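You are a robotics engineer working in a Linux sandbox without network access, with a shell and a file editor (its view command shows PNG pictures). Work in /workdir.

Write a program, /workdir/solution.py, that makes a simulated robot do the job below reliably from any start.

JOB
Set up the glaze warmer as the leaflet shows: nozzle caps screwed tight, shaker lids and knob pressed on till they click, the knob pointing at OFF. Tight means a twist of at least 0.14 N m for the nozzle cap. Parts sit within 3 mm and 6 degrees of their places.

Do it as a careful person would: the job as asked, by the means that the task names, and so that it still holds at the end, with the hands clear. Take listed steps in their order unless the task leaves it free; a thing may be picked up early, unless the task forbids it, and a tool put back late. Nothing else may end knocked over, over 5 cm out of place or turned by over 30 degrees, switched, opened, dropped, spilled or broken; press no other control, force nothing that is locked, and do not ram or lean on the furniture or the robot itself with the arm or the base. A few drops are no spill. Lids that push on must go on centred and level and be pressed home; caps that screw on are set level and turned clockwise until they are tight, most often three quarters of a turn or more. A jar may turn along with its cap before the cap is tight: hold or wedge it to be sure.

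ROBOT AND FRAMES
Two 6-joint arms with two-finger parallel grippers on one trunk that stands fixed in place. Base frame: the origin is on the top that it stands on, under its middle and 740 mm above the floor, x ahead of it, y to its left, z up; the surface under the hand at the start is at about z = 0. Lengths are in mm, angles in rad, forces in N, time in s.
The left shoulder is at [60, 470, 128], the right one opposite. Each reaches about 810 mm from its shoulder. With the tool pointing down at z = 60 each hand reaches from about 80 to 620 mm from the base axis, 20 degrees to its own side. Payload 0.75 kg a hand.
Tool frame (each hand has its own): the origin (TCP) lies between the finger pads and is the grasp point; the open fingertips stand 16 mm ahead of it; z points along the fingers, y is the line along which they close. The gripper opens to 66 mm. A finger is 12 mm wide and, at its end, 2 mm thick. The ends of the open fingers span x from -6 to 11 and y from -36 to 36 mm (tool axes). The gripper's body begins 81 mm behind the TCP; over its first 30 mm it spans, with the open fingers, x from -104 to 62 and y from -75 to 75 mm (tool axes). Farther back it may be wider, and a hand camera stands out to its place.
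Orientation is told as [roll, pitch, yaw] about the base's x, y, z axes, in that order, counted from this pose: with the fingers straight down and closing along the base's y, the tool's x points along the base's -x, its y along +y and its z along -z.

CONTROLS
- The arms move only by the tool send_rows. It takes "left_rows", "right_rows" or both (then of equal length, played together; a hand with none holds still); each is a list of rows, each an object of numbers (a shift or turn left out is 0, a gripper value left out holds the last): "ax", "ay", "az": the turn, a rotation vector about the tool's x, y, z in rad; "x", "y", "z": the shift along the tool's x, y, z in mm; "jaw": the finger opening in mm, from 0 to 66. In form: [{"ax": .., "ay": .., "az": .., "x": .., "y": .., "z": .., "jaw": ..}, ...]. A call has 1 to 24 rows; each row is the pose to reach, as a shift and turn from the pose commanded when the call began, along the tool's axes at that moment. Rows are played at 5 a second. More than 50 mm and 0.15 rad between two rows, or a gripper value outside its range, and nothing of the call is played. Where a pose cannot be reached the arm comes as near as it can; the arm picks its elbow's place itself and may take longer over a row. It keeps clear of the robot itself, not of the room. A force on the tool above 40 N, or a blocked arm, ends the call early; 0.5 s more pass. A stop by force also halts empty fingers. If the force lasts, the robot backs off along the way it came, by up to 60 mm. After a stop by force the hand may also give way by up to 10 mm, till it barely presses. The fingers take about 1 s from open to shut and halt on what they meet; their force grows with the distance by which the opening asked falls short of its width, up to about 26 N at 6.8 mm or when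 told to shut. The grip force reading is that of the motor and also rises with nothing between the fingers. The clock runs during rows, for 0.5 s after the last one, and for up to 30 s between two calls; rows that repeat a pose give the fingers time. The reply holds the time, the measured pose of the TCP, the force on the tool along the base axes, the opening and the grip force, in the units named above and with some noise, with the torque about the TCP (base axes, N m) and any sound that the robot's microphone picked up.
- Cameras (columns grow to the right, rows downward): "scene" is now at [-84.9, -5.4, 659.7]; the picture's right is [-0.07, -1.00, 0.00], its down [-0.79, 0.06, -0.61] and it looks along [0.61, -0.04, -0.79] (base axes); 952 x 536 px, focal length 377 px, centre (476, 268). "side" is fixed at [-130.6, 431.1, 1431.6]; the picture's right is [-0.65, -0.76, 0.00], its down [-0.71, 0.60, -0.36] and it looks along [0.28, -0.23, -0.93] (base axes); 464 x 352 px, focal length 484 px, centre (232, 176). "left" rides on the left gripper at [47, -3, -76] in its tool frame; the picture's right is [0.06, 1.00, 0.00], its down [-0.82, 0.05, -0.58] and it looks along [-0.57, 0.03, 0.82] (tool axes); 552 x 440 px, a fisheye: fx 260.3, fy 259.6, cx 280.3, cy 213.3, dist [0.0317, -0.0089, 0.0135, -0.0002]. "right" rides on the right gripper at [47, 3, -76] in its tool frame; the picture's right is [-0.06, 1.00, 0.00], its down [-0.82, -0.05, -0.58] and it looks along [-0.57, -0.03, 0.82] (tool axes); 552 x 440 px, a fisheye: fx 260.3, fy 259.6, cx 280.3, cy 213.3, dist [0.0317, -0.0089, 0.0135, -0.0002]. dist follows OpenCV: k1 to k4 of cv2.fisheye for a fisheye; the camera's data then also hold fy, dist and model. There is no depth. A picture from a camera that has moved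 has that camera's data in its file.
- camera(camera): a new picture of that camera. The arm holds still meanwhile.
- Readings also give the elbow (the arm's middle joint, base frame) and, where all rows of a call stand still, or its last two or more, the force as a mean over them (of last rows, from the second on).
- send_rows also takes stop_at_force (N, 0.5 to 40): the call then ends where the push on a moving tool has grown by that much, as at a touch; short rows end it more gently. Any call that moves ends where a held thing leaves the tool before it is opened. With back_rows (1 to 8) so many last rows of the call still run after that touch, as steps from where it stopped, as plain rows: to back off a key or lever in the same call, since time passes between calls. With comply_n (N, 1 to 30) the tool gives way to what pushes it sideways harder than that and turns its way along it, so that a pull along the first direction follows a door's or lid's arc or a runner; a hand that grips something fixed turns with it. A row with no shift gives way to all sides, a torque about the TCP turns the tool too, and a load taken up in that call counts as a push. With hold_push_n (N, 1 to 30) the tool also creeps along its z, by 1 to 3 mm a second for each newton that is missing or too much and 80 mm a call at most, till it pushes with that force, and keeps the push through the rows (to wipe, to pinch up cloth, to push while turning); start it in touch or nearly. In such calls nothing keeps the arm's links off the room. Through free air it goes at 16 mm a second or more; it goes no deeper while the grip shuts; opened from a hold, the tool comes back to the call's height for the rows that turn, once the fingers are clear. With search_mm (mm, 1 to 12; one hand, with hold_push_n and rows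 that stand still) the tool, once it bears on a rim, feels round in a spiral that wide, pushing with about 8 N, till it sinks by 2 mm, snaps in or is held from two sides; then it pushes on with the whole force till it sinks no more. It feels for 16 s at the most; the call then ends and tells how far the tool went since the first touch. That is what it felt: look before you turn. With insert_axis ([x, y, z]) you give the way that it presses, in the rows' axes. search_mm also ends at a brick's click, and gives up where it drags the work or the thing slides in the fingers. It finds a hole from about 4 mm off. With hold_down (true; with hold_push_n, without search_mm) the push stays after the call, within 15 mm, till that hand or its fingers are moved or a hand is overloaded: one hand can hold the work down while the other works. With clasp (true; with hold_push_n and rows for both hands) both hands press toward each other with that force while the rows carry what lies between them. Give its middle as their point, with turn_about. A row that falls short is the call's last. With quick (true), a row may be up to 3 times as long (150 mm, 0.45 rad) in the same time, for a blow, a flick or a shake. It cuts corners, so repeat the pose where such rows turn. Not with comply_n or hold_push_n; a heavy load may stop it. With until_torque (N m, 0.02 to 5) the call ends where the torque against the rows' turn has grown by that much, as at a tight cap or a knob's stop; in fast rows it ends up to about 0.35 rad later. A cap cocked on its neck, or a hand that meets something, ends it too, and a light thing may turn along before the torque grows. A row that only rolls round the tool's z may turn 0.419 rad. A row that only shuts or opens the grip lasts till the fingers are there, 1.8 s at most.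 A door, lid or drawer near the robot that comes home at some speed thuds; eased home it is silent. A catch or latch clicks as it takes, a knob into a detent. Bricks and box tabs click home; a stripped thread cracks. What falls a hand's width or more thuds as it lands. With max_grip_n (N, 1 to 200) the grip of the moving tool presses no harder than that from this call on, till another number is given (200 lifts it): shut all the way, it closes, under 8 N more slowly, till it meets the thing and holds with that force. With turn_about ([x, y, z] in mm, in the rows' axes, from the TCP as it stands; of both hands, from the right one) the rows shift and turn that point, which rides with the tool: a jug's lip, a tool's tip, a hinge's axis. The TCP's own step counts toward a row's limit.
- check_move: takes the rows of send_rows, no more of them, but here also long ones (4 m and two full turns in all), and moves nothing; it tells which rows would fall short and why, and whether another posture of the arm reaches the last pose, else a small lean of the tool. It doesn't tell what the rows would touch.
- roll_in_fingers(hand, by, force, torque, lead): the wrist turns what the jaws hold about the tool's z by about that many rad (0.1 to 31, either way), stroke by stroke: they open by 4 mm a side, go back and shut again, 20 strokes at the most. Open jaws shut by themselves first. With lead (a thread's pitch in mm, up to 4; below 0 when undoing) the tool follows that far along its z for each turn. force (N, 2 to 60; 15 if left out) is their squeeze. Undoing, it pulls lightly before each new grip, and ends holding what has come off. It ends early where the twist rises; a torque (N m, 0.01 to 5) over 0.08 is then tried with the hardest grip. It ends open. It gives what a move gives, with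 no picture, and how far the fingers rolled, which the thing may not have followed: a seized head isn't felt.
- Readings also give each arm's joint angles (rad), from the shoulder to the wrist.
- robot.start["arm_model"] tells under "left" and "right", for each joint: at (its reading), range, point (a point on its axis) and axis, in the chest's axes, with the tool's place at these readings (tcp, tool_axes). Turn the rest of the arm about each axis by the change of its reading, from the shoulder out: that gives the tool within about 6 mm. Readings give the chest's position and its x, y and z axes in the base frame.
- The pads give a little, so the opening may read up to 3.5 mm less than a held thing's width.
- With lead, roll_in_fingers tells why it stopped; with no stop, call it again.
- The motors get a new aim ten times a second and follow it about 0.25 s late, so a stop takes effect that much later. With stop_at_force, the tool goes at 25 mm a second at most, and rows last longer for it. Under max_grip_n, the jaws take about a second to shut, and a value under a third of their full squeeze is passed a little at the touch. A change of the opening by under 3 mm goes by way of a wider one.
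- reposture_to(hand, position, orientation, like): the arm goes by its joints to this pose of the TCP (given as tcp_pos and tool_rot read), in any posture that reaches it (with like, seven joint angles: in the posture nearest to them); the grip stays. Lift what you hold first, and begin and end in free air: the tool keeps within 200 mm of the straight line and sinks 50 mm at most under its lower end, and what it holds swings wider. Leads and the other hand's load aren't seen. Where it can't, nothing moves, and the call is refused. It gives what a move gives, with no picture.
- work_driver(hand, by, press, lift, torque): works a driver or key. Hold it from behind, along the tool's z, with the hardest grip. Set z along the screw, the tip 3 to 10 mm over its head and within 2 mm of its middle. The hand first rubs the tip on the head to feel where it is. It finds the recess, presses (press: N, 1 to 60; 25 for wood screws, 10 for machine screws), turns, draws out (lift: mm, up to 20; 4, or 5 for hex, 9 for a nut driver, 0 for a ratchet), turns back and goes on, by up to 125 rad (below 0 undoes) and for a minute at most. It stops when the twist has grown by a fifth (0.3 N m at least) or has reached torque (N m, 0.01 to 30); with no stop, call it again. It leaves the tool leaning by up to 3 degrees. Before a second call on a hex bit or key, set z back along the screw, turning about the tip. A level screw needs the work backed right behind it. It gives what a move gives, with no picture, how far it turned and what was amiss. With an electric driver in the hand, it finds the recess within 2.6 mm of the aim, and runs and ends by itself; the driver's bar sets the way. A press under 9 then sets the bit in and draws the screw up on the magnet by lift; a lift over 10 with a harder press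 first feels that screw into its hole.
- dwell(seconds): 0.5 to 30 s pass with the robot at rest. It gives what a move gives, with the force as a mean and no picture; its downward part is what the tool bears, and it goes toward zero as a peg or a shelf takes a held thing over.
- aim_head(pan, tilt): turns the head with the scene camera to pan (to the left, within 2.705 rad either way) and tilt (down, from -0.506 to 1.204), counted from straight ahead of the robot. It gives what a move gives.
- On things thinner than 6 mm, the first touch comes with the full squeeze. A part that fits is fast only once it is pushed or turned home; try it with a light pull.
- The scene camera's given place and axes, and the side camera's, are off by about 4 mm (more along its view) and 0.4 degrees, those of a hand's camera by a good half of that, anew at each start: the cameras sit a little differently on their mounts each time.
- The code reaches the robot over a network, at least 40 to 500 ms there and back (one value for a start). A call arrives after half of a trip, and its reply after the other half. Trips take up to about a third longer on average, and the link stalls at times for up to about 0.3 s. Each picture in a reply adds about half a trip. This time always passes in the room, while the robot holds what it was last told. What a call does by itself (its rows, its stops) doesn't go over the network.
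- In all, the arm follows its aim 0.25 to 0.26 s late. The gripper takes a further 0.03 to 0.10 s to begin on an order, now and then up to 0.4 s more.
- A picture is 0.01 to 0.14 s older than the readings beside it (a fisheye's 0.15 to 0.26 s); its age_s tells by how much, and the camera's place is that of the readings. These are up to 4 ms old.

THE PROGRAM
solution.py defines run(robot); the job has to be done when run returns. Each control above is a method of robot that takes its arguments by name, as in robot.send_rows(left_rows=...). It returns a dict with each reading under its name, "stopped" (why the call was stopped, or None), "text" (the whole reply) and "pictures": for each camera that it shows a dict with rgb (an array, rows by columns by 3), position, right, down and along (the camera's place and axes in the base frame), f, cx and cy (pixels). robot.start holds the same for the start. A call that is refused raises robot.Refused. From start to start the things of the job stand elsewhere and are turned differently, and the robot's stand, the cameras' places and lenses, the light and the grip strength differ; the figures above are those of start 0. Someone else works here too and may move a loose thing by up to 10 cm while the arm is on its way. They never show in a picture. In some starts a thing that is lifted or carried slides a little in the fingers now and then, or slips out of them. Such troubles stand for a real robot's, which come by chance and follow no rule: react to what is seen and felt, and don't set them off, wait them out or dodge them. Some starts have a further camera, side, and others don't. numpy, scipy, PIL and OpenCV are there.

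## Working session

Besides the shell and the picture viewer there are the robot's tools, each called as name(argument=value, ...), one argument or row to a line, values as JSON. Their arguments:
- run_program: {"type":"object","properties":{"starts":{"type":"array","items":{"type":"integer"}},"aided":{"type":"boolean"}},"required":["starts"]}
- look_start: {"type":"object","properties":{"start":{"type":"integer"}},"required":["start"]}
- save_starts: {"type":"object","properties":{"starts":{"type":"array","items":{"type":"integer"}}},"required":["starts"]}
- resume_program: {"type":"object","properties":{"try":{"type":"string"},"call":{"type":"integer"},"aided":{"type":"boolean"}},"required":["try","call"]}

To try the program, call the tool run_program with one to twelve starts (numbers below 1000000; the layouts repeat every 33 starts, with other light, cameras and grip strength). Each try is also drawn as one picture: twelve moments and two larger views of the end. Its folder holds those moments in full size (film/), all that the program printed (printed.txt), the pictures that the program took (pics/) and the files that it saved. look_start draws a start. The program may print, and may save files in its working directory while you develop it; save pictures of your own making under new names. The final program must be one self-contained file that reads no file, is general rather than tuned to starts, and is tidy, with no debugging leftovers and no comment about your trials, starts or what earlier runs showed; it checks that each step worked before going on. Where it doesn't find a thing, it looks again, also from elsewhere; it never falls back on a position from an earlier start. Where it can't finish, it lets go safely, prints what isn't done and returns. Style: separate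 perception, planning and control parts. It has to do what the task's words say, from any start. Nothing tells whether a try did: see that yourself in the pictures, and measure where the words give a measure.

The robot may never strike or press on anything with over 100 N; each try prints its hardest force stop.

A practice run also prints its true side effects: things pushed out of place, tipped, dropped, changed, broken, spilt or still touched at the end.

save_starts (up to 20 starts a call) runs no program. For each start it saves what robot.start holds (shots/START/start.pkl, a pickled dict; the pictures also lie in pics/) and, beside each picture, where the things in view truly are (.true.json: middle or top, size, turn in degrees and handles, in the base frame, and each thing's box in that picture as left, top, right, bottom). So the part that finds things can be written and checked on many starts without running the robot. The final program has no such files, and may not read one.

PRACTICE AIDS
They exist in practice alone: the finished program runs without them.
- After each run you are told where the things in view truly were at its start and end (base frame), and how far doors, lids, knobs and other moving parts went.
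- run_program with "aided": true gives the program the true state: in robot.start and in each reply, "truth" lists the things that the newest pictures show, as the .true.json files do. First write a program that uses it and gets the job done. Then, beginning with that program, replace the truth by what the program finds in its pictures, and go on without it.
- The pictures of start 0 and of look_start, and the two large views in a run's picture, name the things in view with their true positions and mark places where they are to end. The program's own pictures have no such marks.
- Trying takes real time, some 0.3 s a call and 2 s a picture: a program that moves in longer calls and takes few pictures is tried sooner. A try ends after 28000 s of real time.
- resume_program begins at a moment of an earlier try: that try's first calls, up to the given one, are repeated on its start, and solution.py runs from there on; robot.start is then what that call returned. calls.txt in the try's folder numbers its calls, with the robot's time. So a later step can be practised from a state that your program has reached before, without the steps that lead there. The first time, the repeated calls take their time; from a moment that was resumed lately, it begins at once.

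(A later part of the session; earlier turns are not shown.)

run_program(
  starts=[1000,1001,1002,1003,1004,1005,1006,1007,1008,1009,1010,1011],
  aided=false,
)

```text
start 1000: the program ran to its end; ended at 1692 s after 792 calls; force stops 0; side effects: none; picture: runs/018_start1000/film.png
truly, at the start (base frame, mm): water insert middle [457.0, 287.0, 53.0], turned 166.0 degrees; well plate middle [270.0, 265.0, 31.0], turned -90.0 degrees; chocolate glaze bottle middle [183.0, 274.0, 71.0], turned 166.0 degrees; strawberry glaze bottle middle [93.0, -29.0, 59.0], turned -13.0 degrees; pandan glaze bottle middle [93.0, 175.0, 59.0], turned -43.0 degrees; red sugar shaker middle [152.0, -227.0, 42.0], turned -99.0 degrees; yellow sugar shaker middle [68.0, -333.0, 30.0], turned -24.0 degrees; blue sugar shaker middle [141.0, -356.0, 42.0], turned -138.0 degrees; dial thermometer middle [385.0, -88.0, 22.0], turned -71.0 degrees; nozzle cap middle [304.0, -203.0, 33.0], turned -123.0 degrees; nozzle cap middle [316.0, -334.0, 33.0], turned 179.0 degrees; nozzle cap middle [265.0, -392.0, 33.0], turned -107.0 degrees; shaker lid middle [247.0, -225.0, 20.0], turned -90.0 degrees; shaker lid middle [247.0, -303.0, 20.0], turned -90.0 degrees; shaker lid middle [225.0, -472.0, 8.0], turned -157.0 degrees; heat knob middle [369.0, -228.0, 23.0], turned 149.0 degrees
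truly, at the end (base frame, mm): water insert middle [268.0, -19.0, 77.0], turned 90.0 degrees; well plate middle [268.0, -20.0, 97.0], turned -91.0 degrees; chocolate glaze bottle middle [268.0, 56.0, 97.0], turned -1.0 degrees; strawberry glaze bottle middle [268.0, -4.0, 97.0], turned -1.0 degrees; pandan glaze bottle middle [267.0, -65.0, 97.0], turned -94.0 degrees; red sugar shaker middle [172.0, 78.0, 74.0], turned -103.0 degrees; yellow sugar shaker middle [172.0, 18.0, 74.0], turned 91.0 degrees; blue sugar shaker middle [173.0, -41.0, 74.0], turned -99.0 degrees; dial thermometer middle [268.0, -108.0, 87.0], turned 125.0 degrees; nozzle cap middle [268.0, 56.0, 165.0], turned -115.0 degrees; nozzle cap middle [268.0, -4.0, 165.0], turned -80.0 degrees; nozzle cap middle [267.0, -65.0, 165.0], turned -76.0 degrees; shaker lid middle [172.0, 78.0, 104.0], turned -148.0 degrees; shaker lid middle [172.0, 18.0, 104.0], turned -127.0 degrees; shaker lid middle [173.0, -41.0, 104.0], turned -28.0 degrees; heat knob middle [180.0, -112.0, 57.0], turned -90.0 degrees
Setback: the well plate has slid in the fingers.
The cap of the chocolate bottle binds at 0.45 N m.
The cap of the strawberry bottle binds at 0.28 N m.
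The cap of the pandan bottle binds at 0.30 N m.
The glaze warmer is set up.

start 1001: the program ran to its end; ended at 1373 s after 740 calls; force stops 0; side effects: none; picture: runs/018_start1001/film.png
truly, at the start (base frame, mm): water insert middle [499.0, 308.0, 53.0], turned 156.0 degrees; well plate middle [320.0, 265.0, 31.0], turned -90.0 degrees; chocolate glaze bottle middle [196.0, 369.0, 71.0], turned -67.0 degrees; strawberry glaze bottle middle [117.0, 229.0, 59.0], turned -79.0 degrees; pandan glaze bottle middle [137.0, 58.0, 59.0], turned -79.0 degrees; red sugar shaker middle [119.0, -196.0, 20.0], turned 90.0 degrees; yellow sugar shaker middle [116.0, -349.0, 20.0], turned 95.0 degrees; blue sugar shaker middle [217.0, -381.0, 42.0], turned -90.0 degrees; dial thermometer middle [209.0, -480.0, 10.0], turned 82.0 degrees; nozzle cap middle [425.0, -147.0, 33.0], turned -19.0 degrees; nozzle cap middle [375.0, -280.0, 33.0], turned 117.0 degrees; nozzle cap middle [373.0, -355.0, 33.0], turned 3.0 degrees; shaker lid middle [290.0, -203.0, 20.0], turned -2.0 degrees; shaker lid middle [297.0, -303.0, 20.0], turned -90.0 degrees; shaker lid middle [281.0, -381.0, 20.0], turned -148.0 degrees; heat knob middle [443.0, -250.0, 23.0], turned -90.0 degrees
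truly, at the end (base frame, mm): water insert middle [316.0, -18.0, 77.0], turned 89.0 degrees; well plate middle [316.0, -17.0, 97.0], turned -91.0 degrees; chocolate glaze bottle middle [318.0, 57.0, 97.0], turned -1.0 degrees; strawberry glaze bottle middle [317.0, -3.0, 97.0], turned 179.0 degrees; pandan glaze bottle middle [315.0, -62.0, 97.0], turned -94.0 degrees; red sugar shaker middle [222.0, 80.0, 74.0], turned 16.0 degrees; yellow sugar shaker middle [221.0, 20.0, 74.0], turned -57.0 degrees; blue sugar shaker middle [220.0, -40.0, 74.0], turned -9.0 degrees; dial thermometer middle [314.0, -106.0, 87.0], turned -96.0 degrees; nozzle cap middle [318.0, 57.0, 165.0], turned -162.0 degrees; nozzle cap middle [317.0, -3.0, 165.0], turned 153.0 degrees; nozzle cap middle [315.0, -62.0, 165.0], turned 35.0 degrees; shaker lid middle [222.0, 80.0, 104.0], turned -5.0 degrees; shaker lid middle [221.0, 20.0, 104.0], turned -90.0 degrees; shaker lid middle [220.0, -40.0, 104.0], turned -98.0 degrees; heat knob middle [227.0, -110.0, 57.0], turned -91.0 degrees
The cap of the chocolate bottle binds at 0.31 N m.
The cap of the strawberry bottle binds at 0.39 N m.
The cap of the pandan bottle binds at 0.43 N m.
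Setback: stopped in row 12 (right hand): the held thing left the tool; the commanded pose is now the measured one.
Setback: stopped in row 9 (right hand): the held thing left the tool; the commanded pose is now the measured one.
Setback: a pose was out of reach.
Setback: a pose was out of reach.
The glaze warmer is set up.

start 1002: the program ran to its end; ended at 1436 s after 722 calls; force stops 0; side effects: none; picture: runs/018_start1002/film.png
truly, at the start (base frame, mm): water insert middle [461.0, 453.0, 53.0], turned -162.0 degrees; well plate middle [270.0, 415.0, 31.0], turned -90.0 degrees; chocolate glaze bottle middle [191.0, 523.0, 71.0], turned -4.0 degrees; strawberry glaze bottle middle [142.0, 357.0, 71.0], turned -130.0 degrees; pandan glaze bottle middle [125.0, 672.0, 21.0], turned 169.0 degrees; red sugar shaker middle [180.0, -79.0, 42.0], turned 163.0 degrees; yellow sugar shaker middle [167.0, -153.0, 42.0], turned -90.0 degrees; blue sugar shaker middle [141.0, -257.0, 42.0], turned 175.0 degrees; dial thermometer middle [456.0, -227.0, 16.0], turned 89.0 degrees; nozzle cap middle [380.0, -51.0, 33.0], turned -166.0 degrees; nozzle cap middle [308.0, -180.0, 33.0], turned 17.0 degrees; nozzle cap middle [352.0, -265.0, 33.0], turned -59.0 degrees; shaker lid middle [289.0, -75.0, 20.0], turned -62.0 degrees; shaker lid middle [247.0, -153.0, 20.0], turned -90.0 degrees; shaker lid middle [234.0, -259.0, 20.0], turned 1.0 degrees; heat knob middle [493.0, -124.0, 11.0], turned -144.0 degrees
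truly, at the end (base frame, mm): water insert middle [268.0, 129.0, 77.0], turned 90.0 degrees; well plate middle [268.0, 128.0, 97.0], turned -91.0 degrees; chocolate glaze bottle middle [268.0, 203.0, 97.0], turned -92.0 degrees; strawberry glaze bottle middle [268.0, 143.0, 97.0], turned 178.0 degrees; pandan glaze bottle middle [267.0, 83.0, 97.0], turned -3.0 degrees; red sugar shaker middle [171.0, 227.0, 74.0], turned -98.0 degrees; yellow sugar shaker middle [172.0, 168.0, 74.0], turned -67.0 degrees; blue sugar shaker middle [172.0, 108.0, 74.0], turned -136.0 degrees; dial thermometer middle [267.0, 40.0, 87.0], turned -1.0 degrees; nozzle cap middle [268.0, 203.0, 165.0], turned -150.0 degrees; nozzle cap middle [268.0, 143.0, 165.0], turned -118.0 degrees; nozzle cap middle [267.0, 83.0, 165.0], turned 2.0 degrees; shaker lid middle [171.0, 227.0, 104.0], turned -120.0 degrees; shaker lid middle [172.0, 168.0, 104.0], turned -112.0 degrees; shaker lid middle [172.0, 108.0, 104.0], turned 67.0 degrees; heat knob middle [179.0, 38.0, 57.0], turned -90.0 degrees
The cap of the chocolate bottle binds at 0.29 N m.
The cap of the strawberry bottle binds at 0.36 N m.
The cap of the pandan bottle binds at 0.28 N m.
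Setback: a pose was out of reach.
Setback: a pose was out of reach.
Setback: a pose was out of reach.
The glaze warmer is set up.

start 1003: the program ran to its end; ended at 1506 s after 831 calls; force stops 0; side effects: none; picture: runs/018_start1003/film.png
truly, at the start (base frame, mm): water insert middle [493.0, 426.0, 53.0], turned -81.0 degrees; well plate middle [320.0, 365.0, 31.0], turned -90.0 degrees; chocolate glaze bottle middle [142.0, 232.0, 59.0], turned 170.0 degrees; strawberry glaze bottle middle [195.0, 306.0, 71.0], turned -45.0 degrees; pandan glaze bottle middle [119.0, 9.0, 59.0], turned -95.0 degrees; red sugar shaker middle [217.0, -125.0, 42.0], turned -90.0 degrees; yellow sugar shaker middle [121.0, -233.0, 20.0], turned -90.0 degrees; blue sugar shaker middle [125.0, -330.0, 20.0], turned 93.0 degrees; dial thermometer middle [245.0, -323.0, 22.0], turned -109.0 degrees; nozzle cap middle [403.0, -153.0, 33.0], turned 88.0 degrees; nozzle cap middle [375.0, -203.0, 33.0], turned -90.0 degrees; nozzle cap middle [341.0, -271.0, 33.0], turned -99.0 degrees; shaker lid middle [308.0, -100.0, 20.0], turned -123.0 degrees; shaker lid middle [297.0, -203.0, 20.0], turned -90.0 degrees; shaker lid middle [278.0, -263.0, 20.0], turned -8.0 degrees; heat knob middle [493.0, -179.0, 17.0], turned 113.0 degrees
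truly, at the end (base frame, mm): water insert middle [317.0, 80.0, 77.0], turned -91.0 degrees; well plate middle [317.0, 80.0, 97.0], turned -91.0 degrees; chocolate glaze bottle middle [318.0, 155.0, 97.0], turned 179.0 degrees; strawberry glaze bottle middle [317.0, 95.0, 97.0], turned -91.0 degrees; pandan glaze bottle middle [317.0, 35.0, 97.0], turned -93.0 degrees; red sugar shaker middle [221.0, 177.0, 74.0], turned -78.0 degrees; yellow sugar shaker middle [222.0, 118.0, 74.0], turned 58.0 degrees; blue sugar shaker middle [222.0, 58.0, 74.0], turned -77.0 degrees; dial thermometer middle [316.0, -9.0, 87.0], turned 177.0 degrees; nozzle cap middle [318.0, 155.0, 165.0], turned -175.0 degrees; nozzle cap middle [317.0, 95.0, 165.0], turned -121.0 degrees; nozzle cap middle [317.0, 35.0, 165.0], turned -98.0 degrees; shaker lid middle [221.0, 177.0, 104.0], turned -150.0 degrees; shaker lid middle [222.0, 118.0, 104.0], turned -120.0 degrees; shaker lid middle [222.0, 58.0, 104.0], turned -9.0 degrees; heat knob middle [229.0, -12.0, 57.0], turned -90.0 degrees
Setback: stopped in row 9 (left hand): the held thing left the tool; the commanded pose is now the measured one.
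The cap of the chocolate bottle binds at 0.33 N m.
The cap of the strawberry bottle binds at 0.58 N m.
The cap of the pandan bottle binds at 0.36 N m.
Setback: the shaker lid doesn't go in.
The glaze warmer is set up.

start 1004: the program ran to its end; ended at 1224 s after 682 calls; force stops 0; side effects: none; picture: runs/018_start1004/film.png
truly, at the start (base frame, mm): water insert middle [465.0, 346.0, 55.0], turned 68.0 degrees; well plate middle [320.0, 265.0, 31.0], turned -90.0 degrees; chocolate glaze bottle middle [234.0, 370.0, 71.0], turned -173.0 degrees; strawberry glaze bottle middle [431.0, 40.0, 71.0], turned 178.0 degrees; pandan glaze bottle middle [222.0, 287.0, 71.0], turned 125.0 degrees; red sugar shaker middle [205.0, -235.0, 42.0], turned 84.0 degrees; yellow sugar shaker middle [129.0, -335.0, 30.0], turned -165.0 degrees; blue sugar shaker middle [217.0, -381.0, 42.0], turned -90.0 degrees; dial thermometer middle [185.0, -486.0, 10.0], turned 24.0 degrees; nozzle cap middle [375.0, -225.0, 33.0], turned -90.0 degrees; nozzle cap middle [381.0, -289.0, 33.0], turned 67.0 degrees; nozzle cap middle [378.0, -427.0, 33.0], turned 24.0 degrees; shaker lid middle [306.0, -213.0, 20.0], turned 110.0 degrees; shaker lid middle [281.0, -346.0, 20.0], turned -131.0 degrees; shaker lid middle [261.0, -463.0, 8.0], turned -109.0 degrees; heat knob middle [449.0, -225.0, 23.0], turned 82.0 degrees
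truly, at the end (base frame, mm): water insert middle [318.0, -20.0, 77.0], turned 90.0 degrees; well plate middle [318.0, -21.0, 97.0], turned -91.0 degrees; chocolate glaze bottle middle [318.0, 55.0, 97.0], turned 89.0 degrees; strawberry glaze bottle middle [317.0, -6.0, 97.0], turned 178.0 degrees; pandan glaze bottle middle [317.0, -66.0, 97.0], turned 177.0 degrees; red sugar shaker middle [222.0, 79.0, 74.0], turned 91.0 degrees; yellow sugar shaker middle [221.0, 19.0, 74.0], turned -98.0 degrees; blue sugar shaker middle [221.0, -41.0, 74.0], turned -5.0 degrees; dial thermometer middle [316.0, -110.0, 87.0], turned -105.0 degrees; nozzle cap middle [318.0, 55.0, 165.0], turned -67.0 degrees; nozzle cap middle [317.0, -6.0, 165.0], turned 117.0 degrees; nozzle cap middle [317.0, -66.0, 165.0], turned 111.0 degrees; shaker lid middle [222.0, 79.0, 104.0], turned 94.0 degrees; shaker lid middle [221.0, 19.0, 104.0], turned -36.0 degrees; shaker lid middle [221.0, -41.0, 104.0], turned -113.0 degrees; heat knob middle [229.0, -111.0, 57.0], turned -91.0 degrees
The cap of the chocolate bottle binds at 0.27 N m.
The cap of the strawberry bottle binds at 0.39 N m.
The cap of the pandan bottle binds at 0.28 N m.
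The glaze warmer is set up.

start 1005: the program ran to its end; ended at 1199 s after 654 calls; force stops 0; side effects: none; picture: runs/018_start1005/film.png
truly, at the start (base frame, mm): water insert middle [446.0, 320.0, 54.0], turned 157.0 degrees; well plate middle [270.0, 265.0, 31.0], turned -90.0 degrees; chocolate glaze bottle middle [79.0, 249.0, 59.0], turned -122.0 degrees; strawberry glaze bottle middle [151.0, 353.0, 71.0], turned -28.0 degrees; pandan glaze bottle middle [189.0, 221.0, 71.0], turned -67.0 degrees; red sugar shaker middle [172.0, -237.0, 42.0], turned -5.0 degrees; yellow sugar shaker middle [167.0, -303.0, 42.0], turned -90.0 degrees; blue sugar shaker middle [190.0, -425.0, 42.0], turned -129.0 degrees; dial thermometer middle [433.0, -447.0, 10.0], turned -58.0 degrees; nozzle cap middle [377.0, -185.0, 33.0], turned 175.0 degrees; nozzle cap middle [322.0, -283.0, 33.0], turned 176.0 degrees; nozzle cap middle [352.0, -345.0, 33.0], turned -138.0 degrees; shaker lid middle [275.0, -197.0, 20.0], turned 148.0 degrees; shaker lid middle [247.0, -303.0, 20.0], turned -90.0 degrees; shaker lid middle [279.0, -448.0, 17.0], turned 75.0 degrees; heat knob middle [426.0, -268.0, 23.0], turned -56.0 degrees
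truly, at the end (base frame, mm): water insert middle [267.0, -20.0, 77.0], turned 89.0 degrees; well plate middle [267.0, -20.0, 97.0], turned -91.0 degrees; chocolate glaze bottle middle [268.0, 54.0, 97.0], turned -1.0 degrees; strawberry glaze bottle middle [268.0, -5.0, 97.0], turned 88.0 degrees; pandan glaze bottle middle [267.0, -65.0, 97.0], turned 176.0 degrees; red sugar shaker middle [172.0, 78.0, 74.0], turned -13.0 degrees; yellow sugar shaker middle [172.0, 18.0, 74.0], turned -22.0 degrees; blue sugar shaker middle [172.0, -42.0, 74.0], turned -38.0 degrees; dial thermometer middle [267.0, -108.0, 87.0], turned 134.0 degrees; nozzle cap middle [268.0, 54.0, 165.0], turned -164.0 degrees; nozzle cap middle [268.0, -5.0, 165.0], turned -90.0 degrees; nozzle cap middle [267.0, -65.0, 165.0], turned -87.0 degrees; shaker lid middle [172.0, 78.0, 104.0], turned 131.0 degrees; shaker lid middle [172.0, 18.0, 104.0], turned -48.0 degrees; shaker lid middle [172.0, -42.0, 104.0], turned -117.0 degrees; heat knob middle [179.0, -112.0, 57.0], turned -92.0 degrees
The cap of the chocolate bottle binds at 0.30 N m.
Setback: the nozzle cap isn't where it was.
The cap of the strawberry bottle binds at 0.35 N m.
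The cap of the pandan bottle binds at 0.30 N m.
The glaze warmer is set up.

start 1006: the program ran to its end; ended at 1595 s after 727 calls; force stops 0; side effects: none; picture: runs/018_start1006/film.png
truly, at the start (base frame, mm): water insert middle [488.0, 143.0, 55.0], turned 89.0 degrees; well plate middle [370.0, 265.0, 31.0], turned -90.0 degrees; chocolate glaze bottle middle [460.0, 349.0, 71.0], turned 52.0 degrees; strawberry glaze bottle middle [143.0, 347.0, 21.0], turned -98.0 degrees; pandan glaze bottle middle [271.0, 353.0, 71.0], turned 91.0 degrees; red sugar shaker middle [247.0, -205.0, 42.0], turned 131.0 degrees; yellow sugar shaker middle [232.0, -293.0, 42.0], turned 85.0 degrees; blue sugar shaker middle [228.0, -415.0, 42.0], turned -25.0 degrees; dial thermometer middle [546.0, -397.0, 16.0], turned -61.0 degrees; nozzle cap middle [424.0, -255.0, 33.0], turned -89.0 degrees; nozzle cap middle [404.0, -311.0, 33.0], turned 153.0 degrees; nozzle cap middle [455.0, -405.0, 33.0], turned -39.0 degrees; shaker lid middle [347.0, -225.0, 20.0], turned -90.0 degrees; shaker lid middle [334.0, -304.0, 20.0], turned -78.0 degrees; shaker lid middle [334.0, -416.0, 20.0], turned -177.0 degrees; heat knob middle [492.0, -179.0, 23.0], turned -132.0 degrees
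truly, at the end (base frame, mm): water insert middle [367.0, -20.0, 77.0], turned 89.0 degrees; well plate middle [367.0, -21.0, 97.0], turned -91.0 degrees; chocolate glaze bottle middle [368.0, 55.0, 97.0], turned -1.0 degrees; strawberry glaze bottle middle [368.0, -5.0, 97.0], turned -91.0 degrees; pandan glaze bottle middle [367.0, -66.0, 97.0], turned 87.0 degrees; red sugar shaker middle [271.0, 78.0, 74.0], turned 133.0 degrees; yellow sugar shaker middle [272.0, 17.0, 74.0], turned 172.0 degrees; blue sugar shaker middle [271.0, -42.0, 74.0], turned 83.0 degrees; dial thermometer middle [367.0, -109.0, 87.0], turned 106.0 degrees; nozzle cap middle [368.0, 55.0, 165.0], turned -98.0 degrees; nozzle cap middle [368.0, -5.0, 165.0], turned -173.0 degrees; nozzle cap middle [367.0, -66.0, 165.0], turned 115.0 degrees; shaker lid middle [271.0, 78.0, 104.0], turned -81.0 degrees; shaker lid middle [272.0, 17.0, 104.0], turned -14.0 degrees; shaker lid middle [271.0, -42.0, 104.0], turned -130.0 degrees; heat knob middle [279.0, -112.0, 57.0], turned -90.0 degrees
The cap of the chocolate bottle binds at 0.33 N m.
The cap of the strawberry bottle binds at 0.33 N m.
The cap of the pandan bottle binds at 0.28 N m.
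Setback: the red shaker isn't where it was.
Setback: the shaker lid doesn't go in.
The glaze warmer is set up.

start 1007: the program ran to its end; ended at 1645 s after 804 calls; force stops 0; side effects: none; picture: runs/018_start1007/film.png
truly, at the start (base frame, mm): water insert middle [470.0, 389.0, 55.0], turned -104.0 degrees; well plate middle [320.0, 315.0, 31.0], turned -90.0 degrees; chocolate glaze bottle middle [127.0, 353.0, 59.0], turned 114.0 degrees; strawberry glaze bottle middle [430.0, 159.0, 71.0], turned 93.0 degrees; pandan glaze bottle middle [82.0, 197.0, 21.0], turned 94.0 degrees; red sugar shaker middle [131.0, -170.0, 30.0], turned -161.0 degrees; yellow sugar shaker middle [227.0, -227.0, 42.0], turned -157.0 degrees; blue sugar shaker middle [198.0, -373.0, 42.0], turned -122.0 degrees; dial thermometer middle [479.0, -342.0, 17.0], turned -128.0 degrees; nozzle cap middle [375.0, -201.0, 33.0], turned -90.0 degrees; nozzle cap middle [369.0, -292.0, 33.0], turned -106.0 degrees; nozzle cap middle [326.0, -407.0, 21.0], turned 72.0 degrees; shaker lid middle [300.0, -161.0, 20.0], turned -178.0 degrees; shaker lid middle [297.0, -253.0, 20.0], turned -90.0 degrees; shaker lid middle [283.0, -332.0, 20.0], turned 43.0 degrees; heat knob middle [444.0, -200.0, 23.0], turned -90.0 degrees
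truly, at the end (base frame, mm): water insert middle [317.0, 31.0, 77.0], turned 89.0 degrees; well plate middle [317.0, 31.0, 97.0], turned -91.0 degrees; chocolate glaze bottle middle [318.0, 106.0, 97.0], turned 179.0 degrees; strawberry glaze bottle middle [317.0, 46.0, 97.0], turned -1.0 degrees; pandan glaze bottle middle [316.0, -14.0, 97.0], turned -94.0 degrees; red sugar shaker middle [222.0, 129.0, 74.0], turned -162.0 degrees; yellow sugar shaker middle [222.0, 68.0, 74.0], turned -144.0 degrees; blue sugar shaker middle [221.0, 8.0, 74.0], turned -34.0 degrees; dial thermometer middle [316.0, -58.0, 87.0], turned -50.0 degrees; nozzle cap middle [318.0, 106.0, 165.0], turned -33.0 degrees; nozzle cap middle [317.0, 46.0, 165.0], turned -57.0 degrees; nozzle cap middle [316.0, -14.0, 165.0], turned 41.0 degrees; shaker lid middle [222.0, 129.0, 104.0], turned -113.0 degrees; shaker lid middle [222.0, 68.0, 104.0], turned -26.0 degrees; shaker lid middle [221.0, 8.0, 104.0], turned 107.0 degrees; heat knob middle [229.0, -61.0, 57.0], turned -90.0 degrees
Setback: stopped in row 10 (right hand): the held thing left the tool; the commanded pose is now the measured one.
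Setback: stopped in row 13 (right hand): the held thing left the tool; the commanded pose is now the measured one.
The cap of the chocolate bottle binds at 0.48 N m.
The cap of the strawberry bottle binds at 0.36 N m.
The cap of the pandan bottle binds at 0.45 N m.
Setback: the blue shaker doesn't sit in its place.
Setback: the blue shaker doesn't sit in its place.
Setback: the shaker lid isn't to be seen.
The glaze warmer is set up.

start 1008: the program ran to its end; ended at 1758 s after 867 calls; force stops 0; side effects: none; picture: runs/018_start1008/film.png
truly, at the start (base frame, mm): water insert middle [505.0, 332.0, 55.0], turned -85.0 degrees; well plate middle [370.0, 265.0, 31.0], turned -90.0 degrees; chocolate glaze bottle middle [124.0, 315.0, 21.0], turned -12.0 degrees; strawberry glaze bottle middle [221.0, 508.0, 21.0], turned 4.0 degrees; pandan glaze bottle middle [283.0, 208.0, 71.0], turned 172.0 degrees; red sugar shaker middle [166.0, -234.0, 20.0], turned 89.0 degrees; yellow sugar shaker middle [227.0, -303.0, 42.0], turned 4.0 degrees; blue sugar shaker middle [227.0, -410.0, 42.0], turned 82.0 degrees; dial thermometer middle [580.0, -336.0, 10.0], turned -25.0 degrees; nozzle cap middle [451.0, -233.0, 33.0], turned -30.0 degrees; nozzle cap middle [414.0, -313.0, 33.0], turned -51.0 degrees; nozzle cap middle [425.0, -381.0, 33.0], turned -90.0 degrees; shaker lid middle [313.0, -221.0, 20.0], turned -115.0 degrees; shaker lid middle [347.0, -303.0, 20.0], turned -90.0 degrees; shaker lid middle [347.0, -381.0, 20.0], turned -90.0 degrees; heat knob middle [470.0, -138.0, 23.0], turned -37.0 degrees
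truly, at the end (base frame, mm): water insert middle [367.0, -20.0, 77.0], turned -91.0 degrees; well plate middle [367.0, -20.0, 97.0], turned -91.0 degrees; chocolate glaze bottle middle [368.0, 55.0, 97.0], turned 179.0 degrees; strawberry glaze bottle middle [368.0, -5.0, 97.0], turned 89.0 degrees; pandan glaze bottle middle [367.0, -65.0, 97.0], turned 176.0 degrees; red sugar shaker middle [272.0, 79.0, 74.0], turned -27.0 degrees; yellow sugar shaker middle [272.0, 18.0, 74.0], turned 84.0 degrees; blue sugar shaker middle [272.0, -43.0, 74.0], turned 177.0 degrees; dial thermometer middle [366.0, -109.0, 87.0], turned 65.0 degrees; nozzle cap middle [368.0, 55.0, 165.0], turned -64.0 degrees; nozzle cap middle [368.0, -5.0, 165.0], turned -19.0 degrees; nozzle cap middle [367.0, -65.0, 165.0], turned -52.0 degrees; shaker lid middle [272.0, 79.0, 104.0], turned -95.0 degrees; shaker lid middle [272.0, 18.0, 104.0], turned -15.0 degrees; shaker lid middle [272.0, -43.0, 104.0], turned -17.0 degrees; heat knob middle [279.0, -112.0, 57.0], turned -90.0 degrees
Setback: stopped in row 9 (left hand): the held thing left the tool; the commanded pose is now the measured one.
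The cap of the chocolate bottle binds at 0.43 N m.
The cap of the strawberry bottle binds at 0.32 N m.
The cap of the pandan bottle binds at 0.34 N m.
Setback: the shaker lid doesn't go in.
The glaze warmer is set up.

start 1009: the program ran to its end; ended at 1246 s after 713 calls; force stops 0; side effects: none; picture: runs/018_start1009/film.png
truly, at the start (base frame, mm): water insert middle [519.0, 345.0, 55.0], turned -66.0 degrees; well plate middle [370.0, 265.0, 31.0], turned -90.0 degrees; chocolate glaze bottle middle [271.0, 371.0, 71.0], turned -19.0 degrees; strawberry glaze bottle middle [105.0, 225.0, 21.0], turned -131.0 degrees; pandan glaze bottle middle [179.0, 320.0, 59.0], turned -146.0 degrees; red sugar shaker middle [156.0, -284.0, 20.0], turned -89.0 degrees; yellow sugar shaker middle [267.0, -303.0, 42.0], turned -90.0 degrees; blue sugar shaker middle [185.0, -417.0, 30.0], turned 118.0 degrees; dial thermometer middle [564.0, -424.0, 10.0], turned -180.0 degrees; nozzle cap middle [406.0, -209.0, 33.0], turned 15.0 degrees; nozzle cap middle [439.0, -358.0, 33.0], turned -89.0 degrees; nozzle cap middle [403.0, -458.0, 26.0], turned 123.0 degrees; shaker lid middle [288.0, -197.0, 20.0], turned 96.0 degrees; shaker lid middle [347.0, -303.0, 20.0], turned -90.0 degrees; shaker lid middle [330.0, -394.0, 20.0], turned -124.0 degrees; heat knob middle [541.0, -264.0, 17.0], turned 103.0 degrees
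truly, at the end (base frame, mm): water insert middle [367.0, -21.0, 77.0], turned -91.0 degrees; well plate middle [367.0, -21.0, 97.0], turned -91.0 degrees; chocolate glaze bottle middle [368.0, 54.0, 97.0], turned -91.0 degrees; strawberry glaze bottle middle [367.0, -6.0, 97.0], turned 178.0 degrees; pandan glaze bottle middle [367.0, -66.0, 97.0], turned -94.0 degrees; red sugar shaker middle [271.0, 78.0, 74.0], turned -174.0 degrees; yellow sugar shaker middle [271.0, 17.0, 74.0], turned -15.0 degrees; blue sugar shaker middle [271.0, -42.0, 74.0], turned -157.0 degrees; dial thermometer middle [366.0, -111.0, 87.0], turned 48.0 degrees; nozzle cap middle [368.0, 54.0, 165.0], turned -8.0 degrees; nozzle cap middle [367.0, -6.0, 165.0], turned -52.0 degrees; nozzle cap middle [367.0, -66.0, 165.0], turned -93.0 degrees; shaker lid middle [271.0, 78.0, 104.0], turned 107.0 degrees; shaker lid middle [271.0, 17.0, 104.0], turned -1.0 degrees; shaker lid middle [271.0, -42.0, 104.0], turned -132.0 degrees; heat knob middle [279.0, -112.0, 57.0], turned -90.0 degrees
The cap of the chocolate bottle binds at 0.32 N m.
The cap of the strawberry bottle binds at 0.34 N m.
The cap of the pandan bottle binds at 0.29 N m.
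The glaze warmer is set up.

start 1010: the program ran to its end; ended at 1660 s after 796 calls; force stops 0; side effects: none; picture: runs/018_start1010/film.png
truly, at the start (base frame, mm): water insert middle [516.0, 430.0, 55.0], turned 110.0 degrees; well plate middle [370.0, 365.0, 31.0], turned -90.0 degrees; chocolate glaze bottle middle [200.0, 582.0, 21.0], turned 41.0 degrees; strawberry glaze bottle middle [224.0, 362.0, 71.0], turned 90.0 degrees; pandan glaze bottle middle [179.0, 53.0, 59.0], turned 144.0 degrees; red sugar shaker middle [185.0, -134.0, 30.0], turned -107.0 degrees; yellow sugar shaker middle [169.0, -257.0, 30.0], turned 147.0 degrees; blue sugar shaker middle [260.0, -379.0, 30.0], turned 31.0 degrees; dial thermometer middle [328.0, -368.0, 10.0], turned 101.0 degrees; nozzle cap middle [419.0, -111.0, 33.0], turned 11.0 degrees; nozzle cap middle [425.0, -203.0, 33.0], turned -90.0 degrees; nozzle cap middle [442.0, -359.0, 21.0], turned 40.0 degrees; shaker lid middle [334.0, -106.0, 20.0], turned -54.0 degrees; shaker lid middle [332.0, -183.0, 20.0], turned 93.0 degrees; shaker lid middle [328.0, -314.0, 20.0], turned -94.0 degrees; heat knob middle [494.0, -151.0, 23.0], turned -90.0 degrees
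truly, at the end (base frame, mm): water insert middle [368.0, 80.0, 77.0], turned 89.0 degrees; well plate middle [368.0, 80.0, 97.0], turned -91.0 degrees; chocolate glaze bottle middle [369.0, 155.0, 97.0], turned 179.0 degrees; strawberry glaze bottle middle [368.0, 95.0, 97.0], turned -1.0 degrees; pandan glaze bottle middle [367.0, 36.0, 97.0], turned -92.0 degrees; red sugar shaker middle [272.0, 179.0, 74.0], turned -71.0 degrees; yellow sugar shaker middle [272.0, 118.0, 74.0], turned -141.0 degrees; blue sugar shaker middle [273.0, 58.0, 74.0], turned 116.0 degrees; dial thermometer middle [367.0, -8.0, 87.0], turned 31.0 degrees; nozzle cap middle [369.0, 155.0, 165.0], turned 62.0 degrees; nozzle cap middle [368.0, 95.0, 165.0], turned -34.0 degrees; nozzle cap middle [367.0, 36.0, 165.0], turned -132.0 degrees; shaker lid middle [272.0, 179.0, 104.0], turned -31.0 degrees; shaker lid middle [272.0, 118.0, 104.0], turned 156.0 degrees; shaker lid middle [273.0, 58.0, 104.0], turned -39.0 degrees; heat knob middle [280.0, -12.0, 57.0], turned -91.0 degrees
Setback: the chocolate bottle isn't where it was.
The cap of the chocolate bottle binds at 0.34 N m.
The cap of the strawberry bottle binds at 0.41 N m.
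The cap of the pandan bottle binds at 0.28 N m.
The glaze warmer is set up.

start 1011: the program ran to its end; ended at 1421 s after 778 calls; force stops 0; side effects: none; picture: runs/018_start1011/film.png
truly, at the start (base frame, mm): water insert middle [469.0, 420.0, 55.0], turned 128.0 degrees; well plate middle [320.0, 365.0, 31.0], turned -90.0 degrees; chocolate glaze bottle middle [121.0, 195.0, 59.0], turned -61.0 degrees; strawberry glaze bottle middle [141.0, 111.0, 59.0], turned -96.0 degrees; pandan glaze bottle middle [132.0, 277.0, 59.0], turned 156.0 degrees; red sugar shaker middle [217.0, -188.0, 42.0], turned 9.0 degrees; yellow sugar shaker middle [143.0, -231.0, 30.0], turned 35.0 degrees; blue sugar shaker middle [242.0, -332.0, 42.0], turned 84.0 degrees; dial thermometer middle [395.0, -375.0, 10.0], turned 143.0 degrees; nozzle cap middle [375.0, -125.0, 33.0], turned -90.0 degrees; nozzle cap middle [349.0, -209.0, 33.0], turned 179.0 degrees; nozzle cap middle [375.0, -281.0, 33.0], turned -90.0 degrees; shaker lid middle [296.0, -109.0, 20.0], turned -98.0 degrees; shaker lid middle [297.0, -203.0, 20.0], turned -90.0 degrees; shaker lid middle [307.0, -316.0, 20.0], turned 48.0 degrees; heat knob middle [397.0, -37.0, 23.0], turned 180.0 degrees
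truly, at the end (base frame, mm): water insert middle [318.0, 79.0, 77.0], turned 89.0 degrees; well plate middle [318.0, 79.0, 97.0], turned -91.0 degrees; chocolate glaze bottle middle [318.0, 154.0, 97.0], turned -91.0 degrees; strawberry glaze bottle middle [318.0, 94.0, 97.0], turned -91.0 degrees; pandan glaze bottle middle [317.0, 34.0, 97.0], turned 177.0 degrees; red sugar shaker middle [223.0, 178.0, 74.0], turned 0.0 degrees; yellow sugar shaker middle [223.0, 117.0, 74.0], turned 38.0 degrees; blue sugar shaker middle [222.0, 57.0, 74.0], turned 140.0 degrees; dial thermometer middle [317.0, -11.0, 87.0], turned -27.0 degrees; nozzle cap middle [318.0, 154.0, 165.0], turned -11.0 degrees; nozzle cap middle [318.0, 94.0, 165.0], turned 0.0 degrees; nozzle cap middle [317.0, 34.0, 165.0], turned -56.0 degrees; shaker lid middle [223.0, 178.0, 104.0], turned -143.0 degrees; shaker lid middle [223.0, 117.0, 104.0], turned -64.0 degrees; shaker lid middle [222.0, 57.0, 104.0], turned -90.0 degrees; heat knob middle [230.0, -12.0, 57.0], turned -90.0 degrees
The cap of the chocolate bottle binds at 0.48 N m.
The cap of the strawberry bottle binds at 0.31 N m.
The cap of the pandan bottle binds at 0.43 N m.
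Setback: the shaker lid doesn't go in.
Setback: a pose was out of reach.
The glaze warmer is set up.
```

```bash
cd /workdir && md5sum solution.py /tmp/final_018.py && wc -l solution.py && ls runs | tail -15 && ls runs/018_start1007
```

```text
5aa4b6207c9994f6b2044352844a31b8  solution.py
5aa4b6207c9994f6b2044352844a31b8  /tmp/final_018.py
2876 solution.py
017_start63
017_start68
017_start69
018_start1000
018_start1001
018_start1002
018_start1003
018_start1004
018_start1005
018_start1006
018_start1007
018_start1008
018_start1009
018_start1010
018_start1011
calls.txt
film
film.png
pics
printed.txt
solution.py
```

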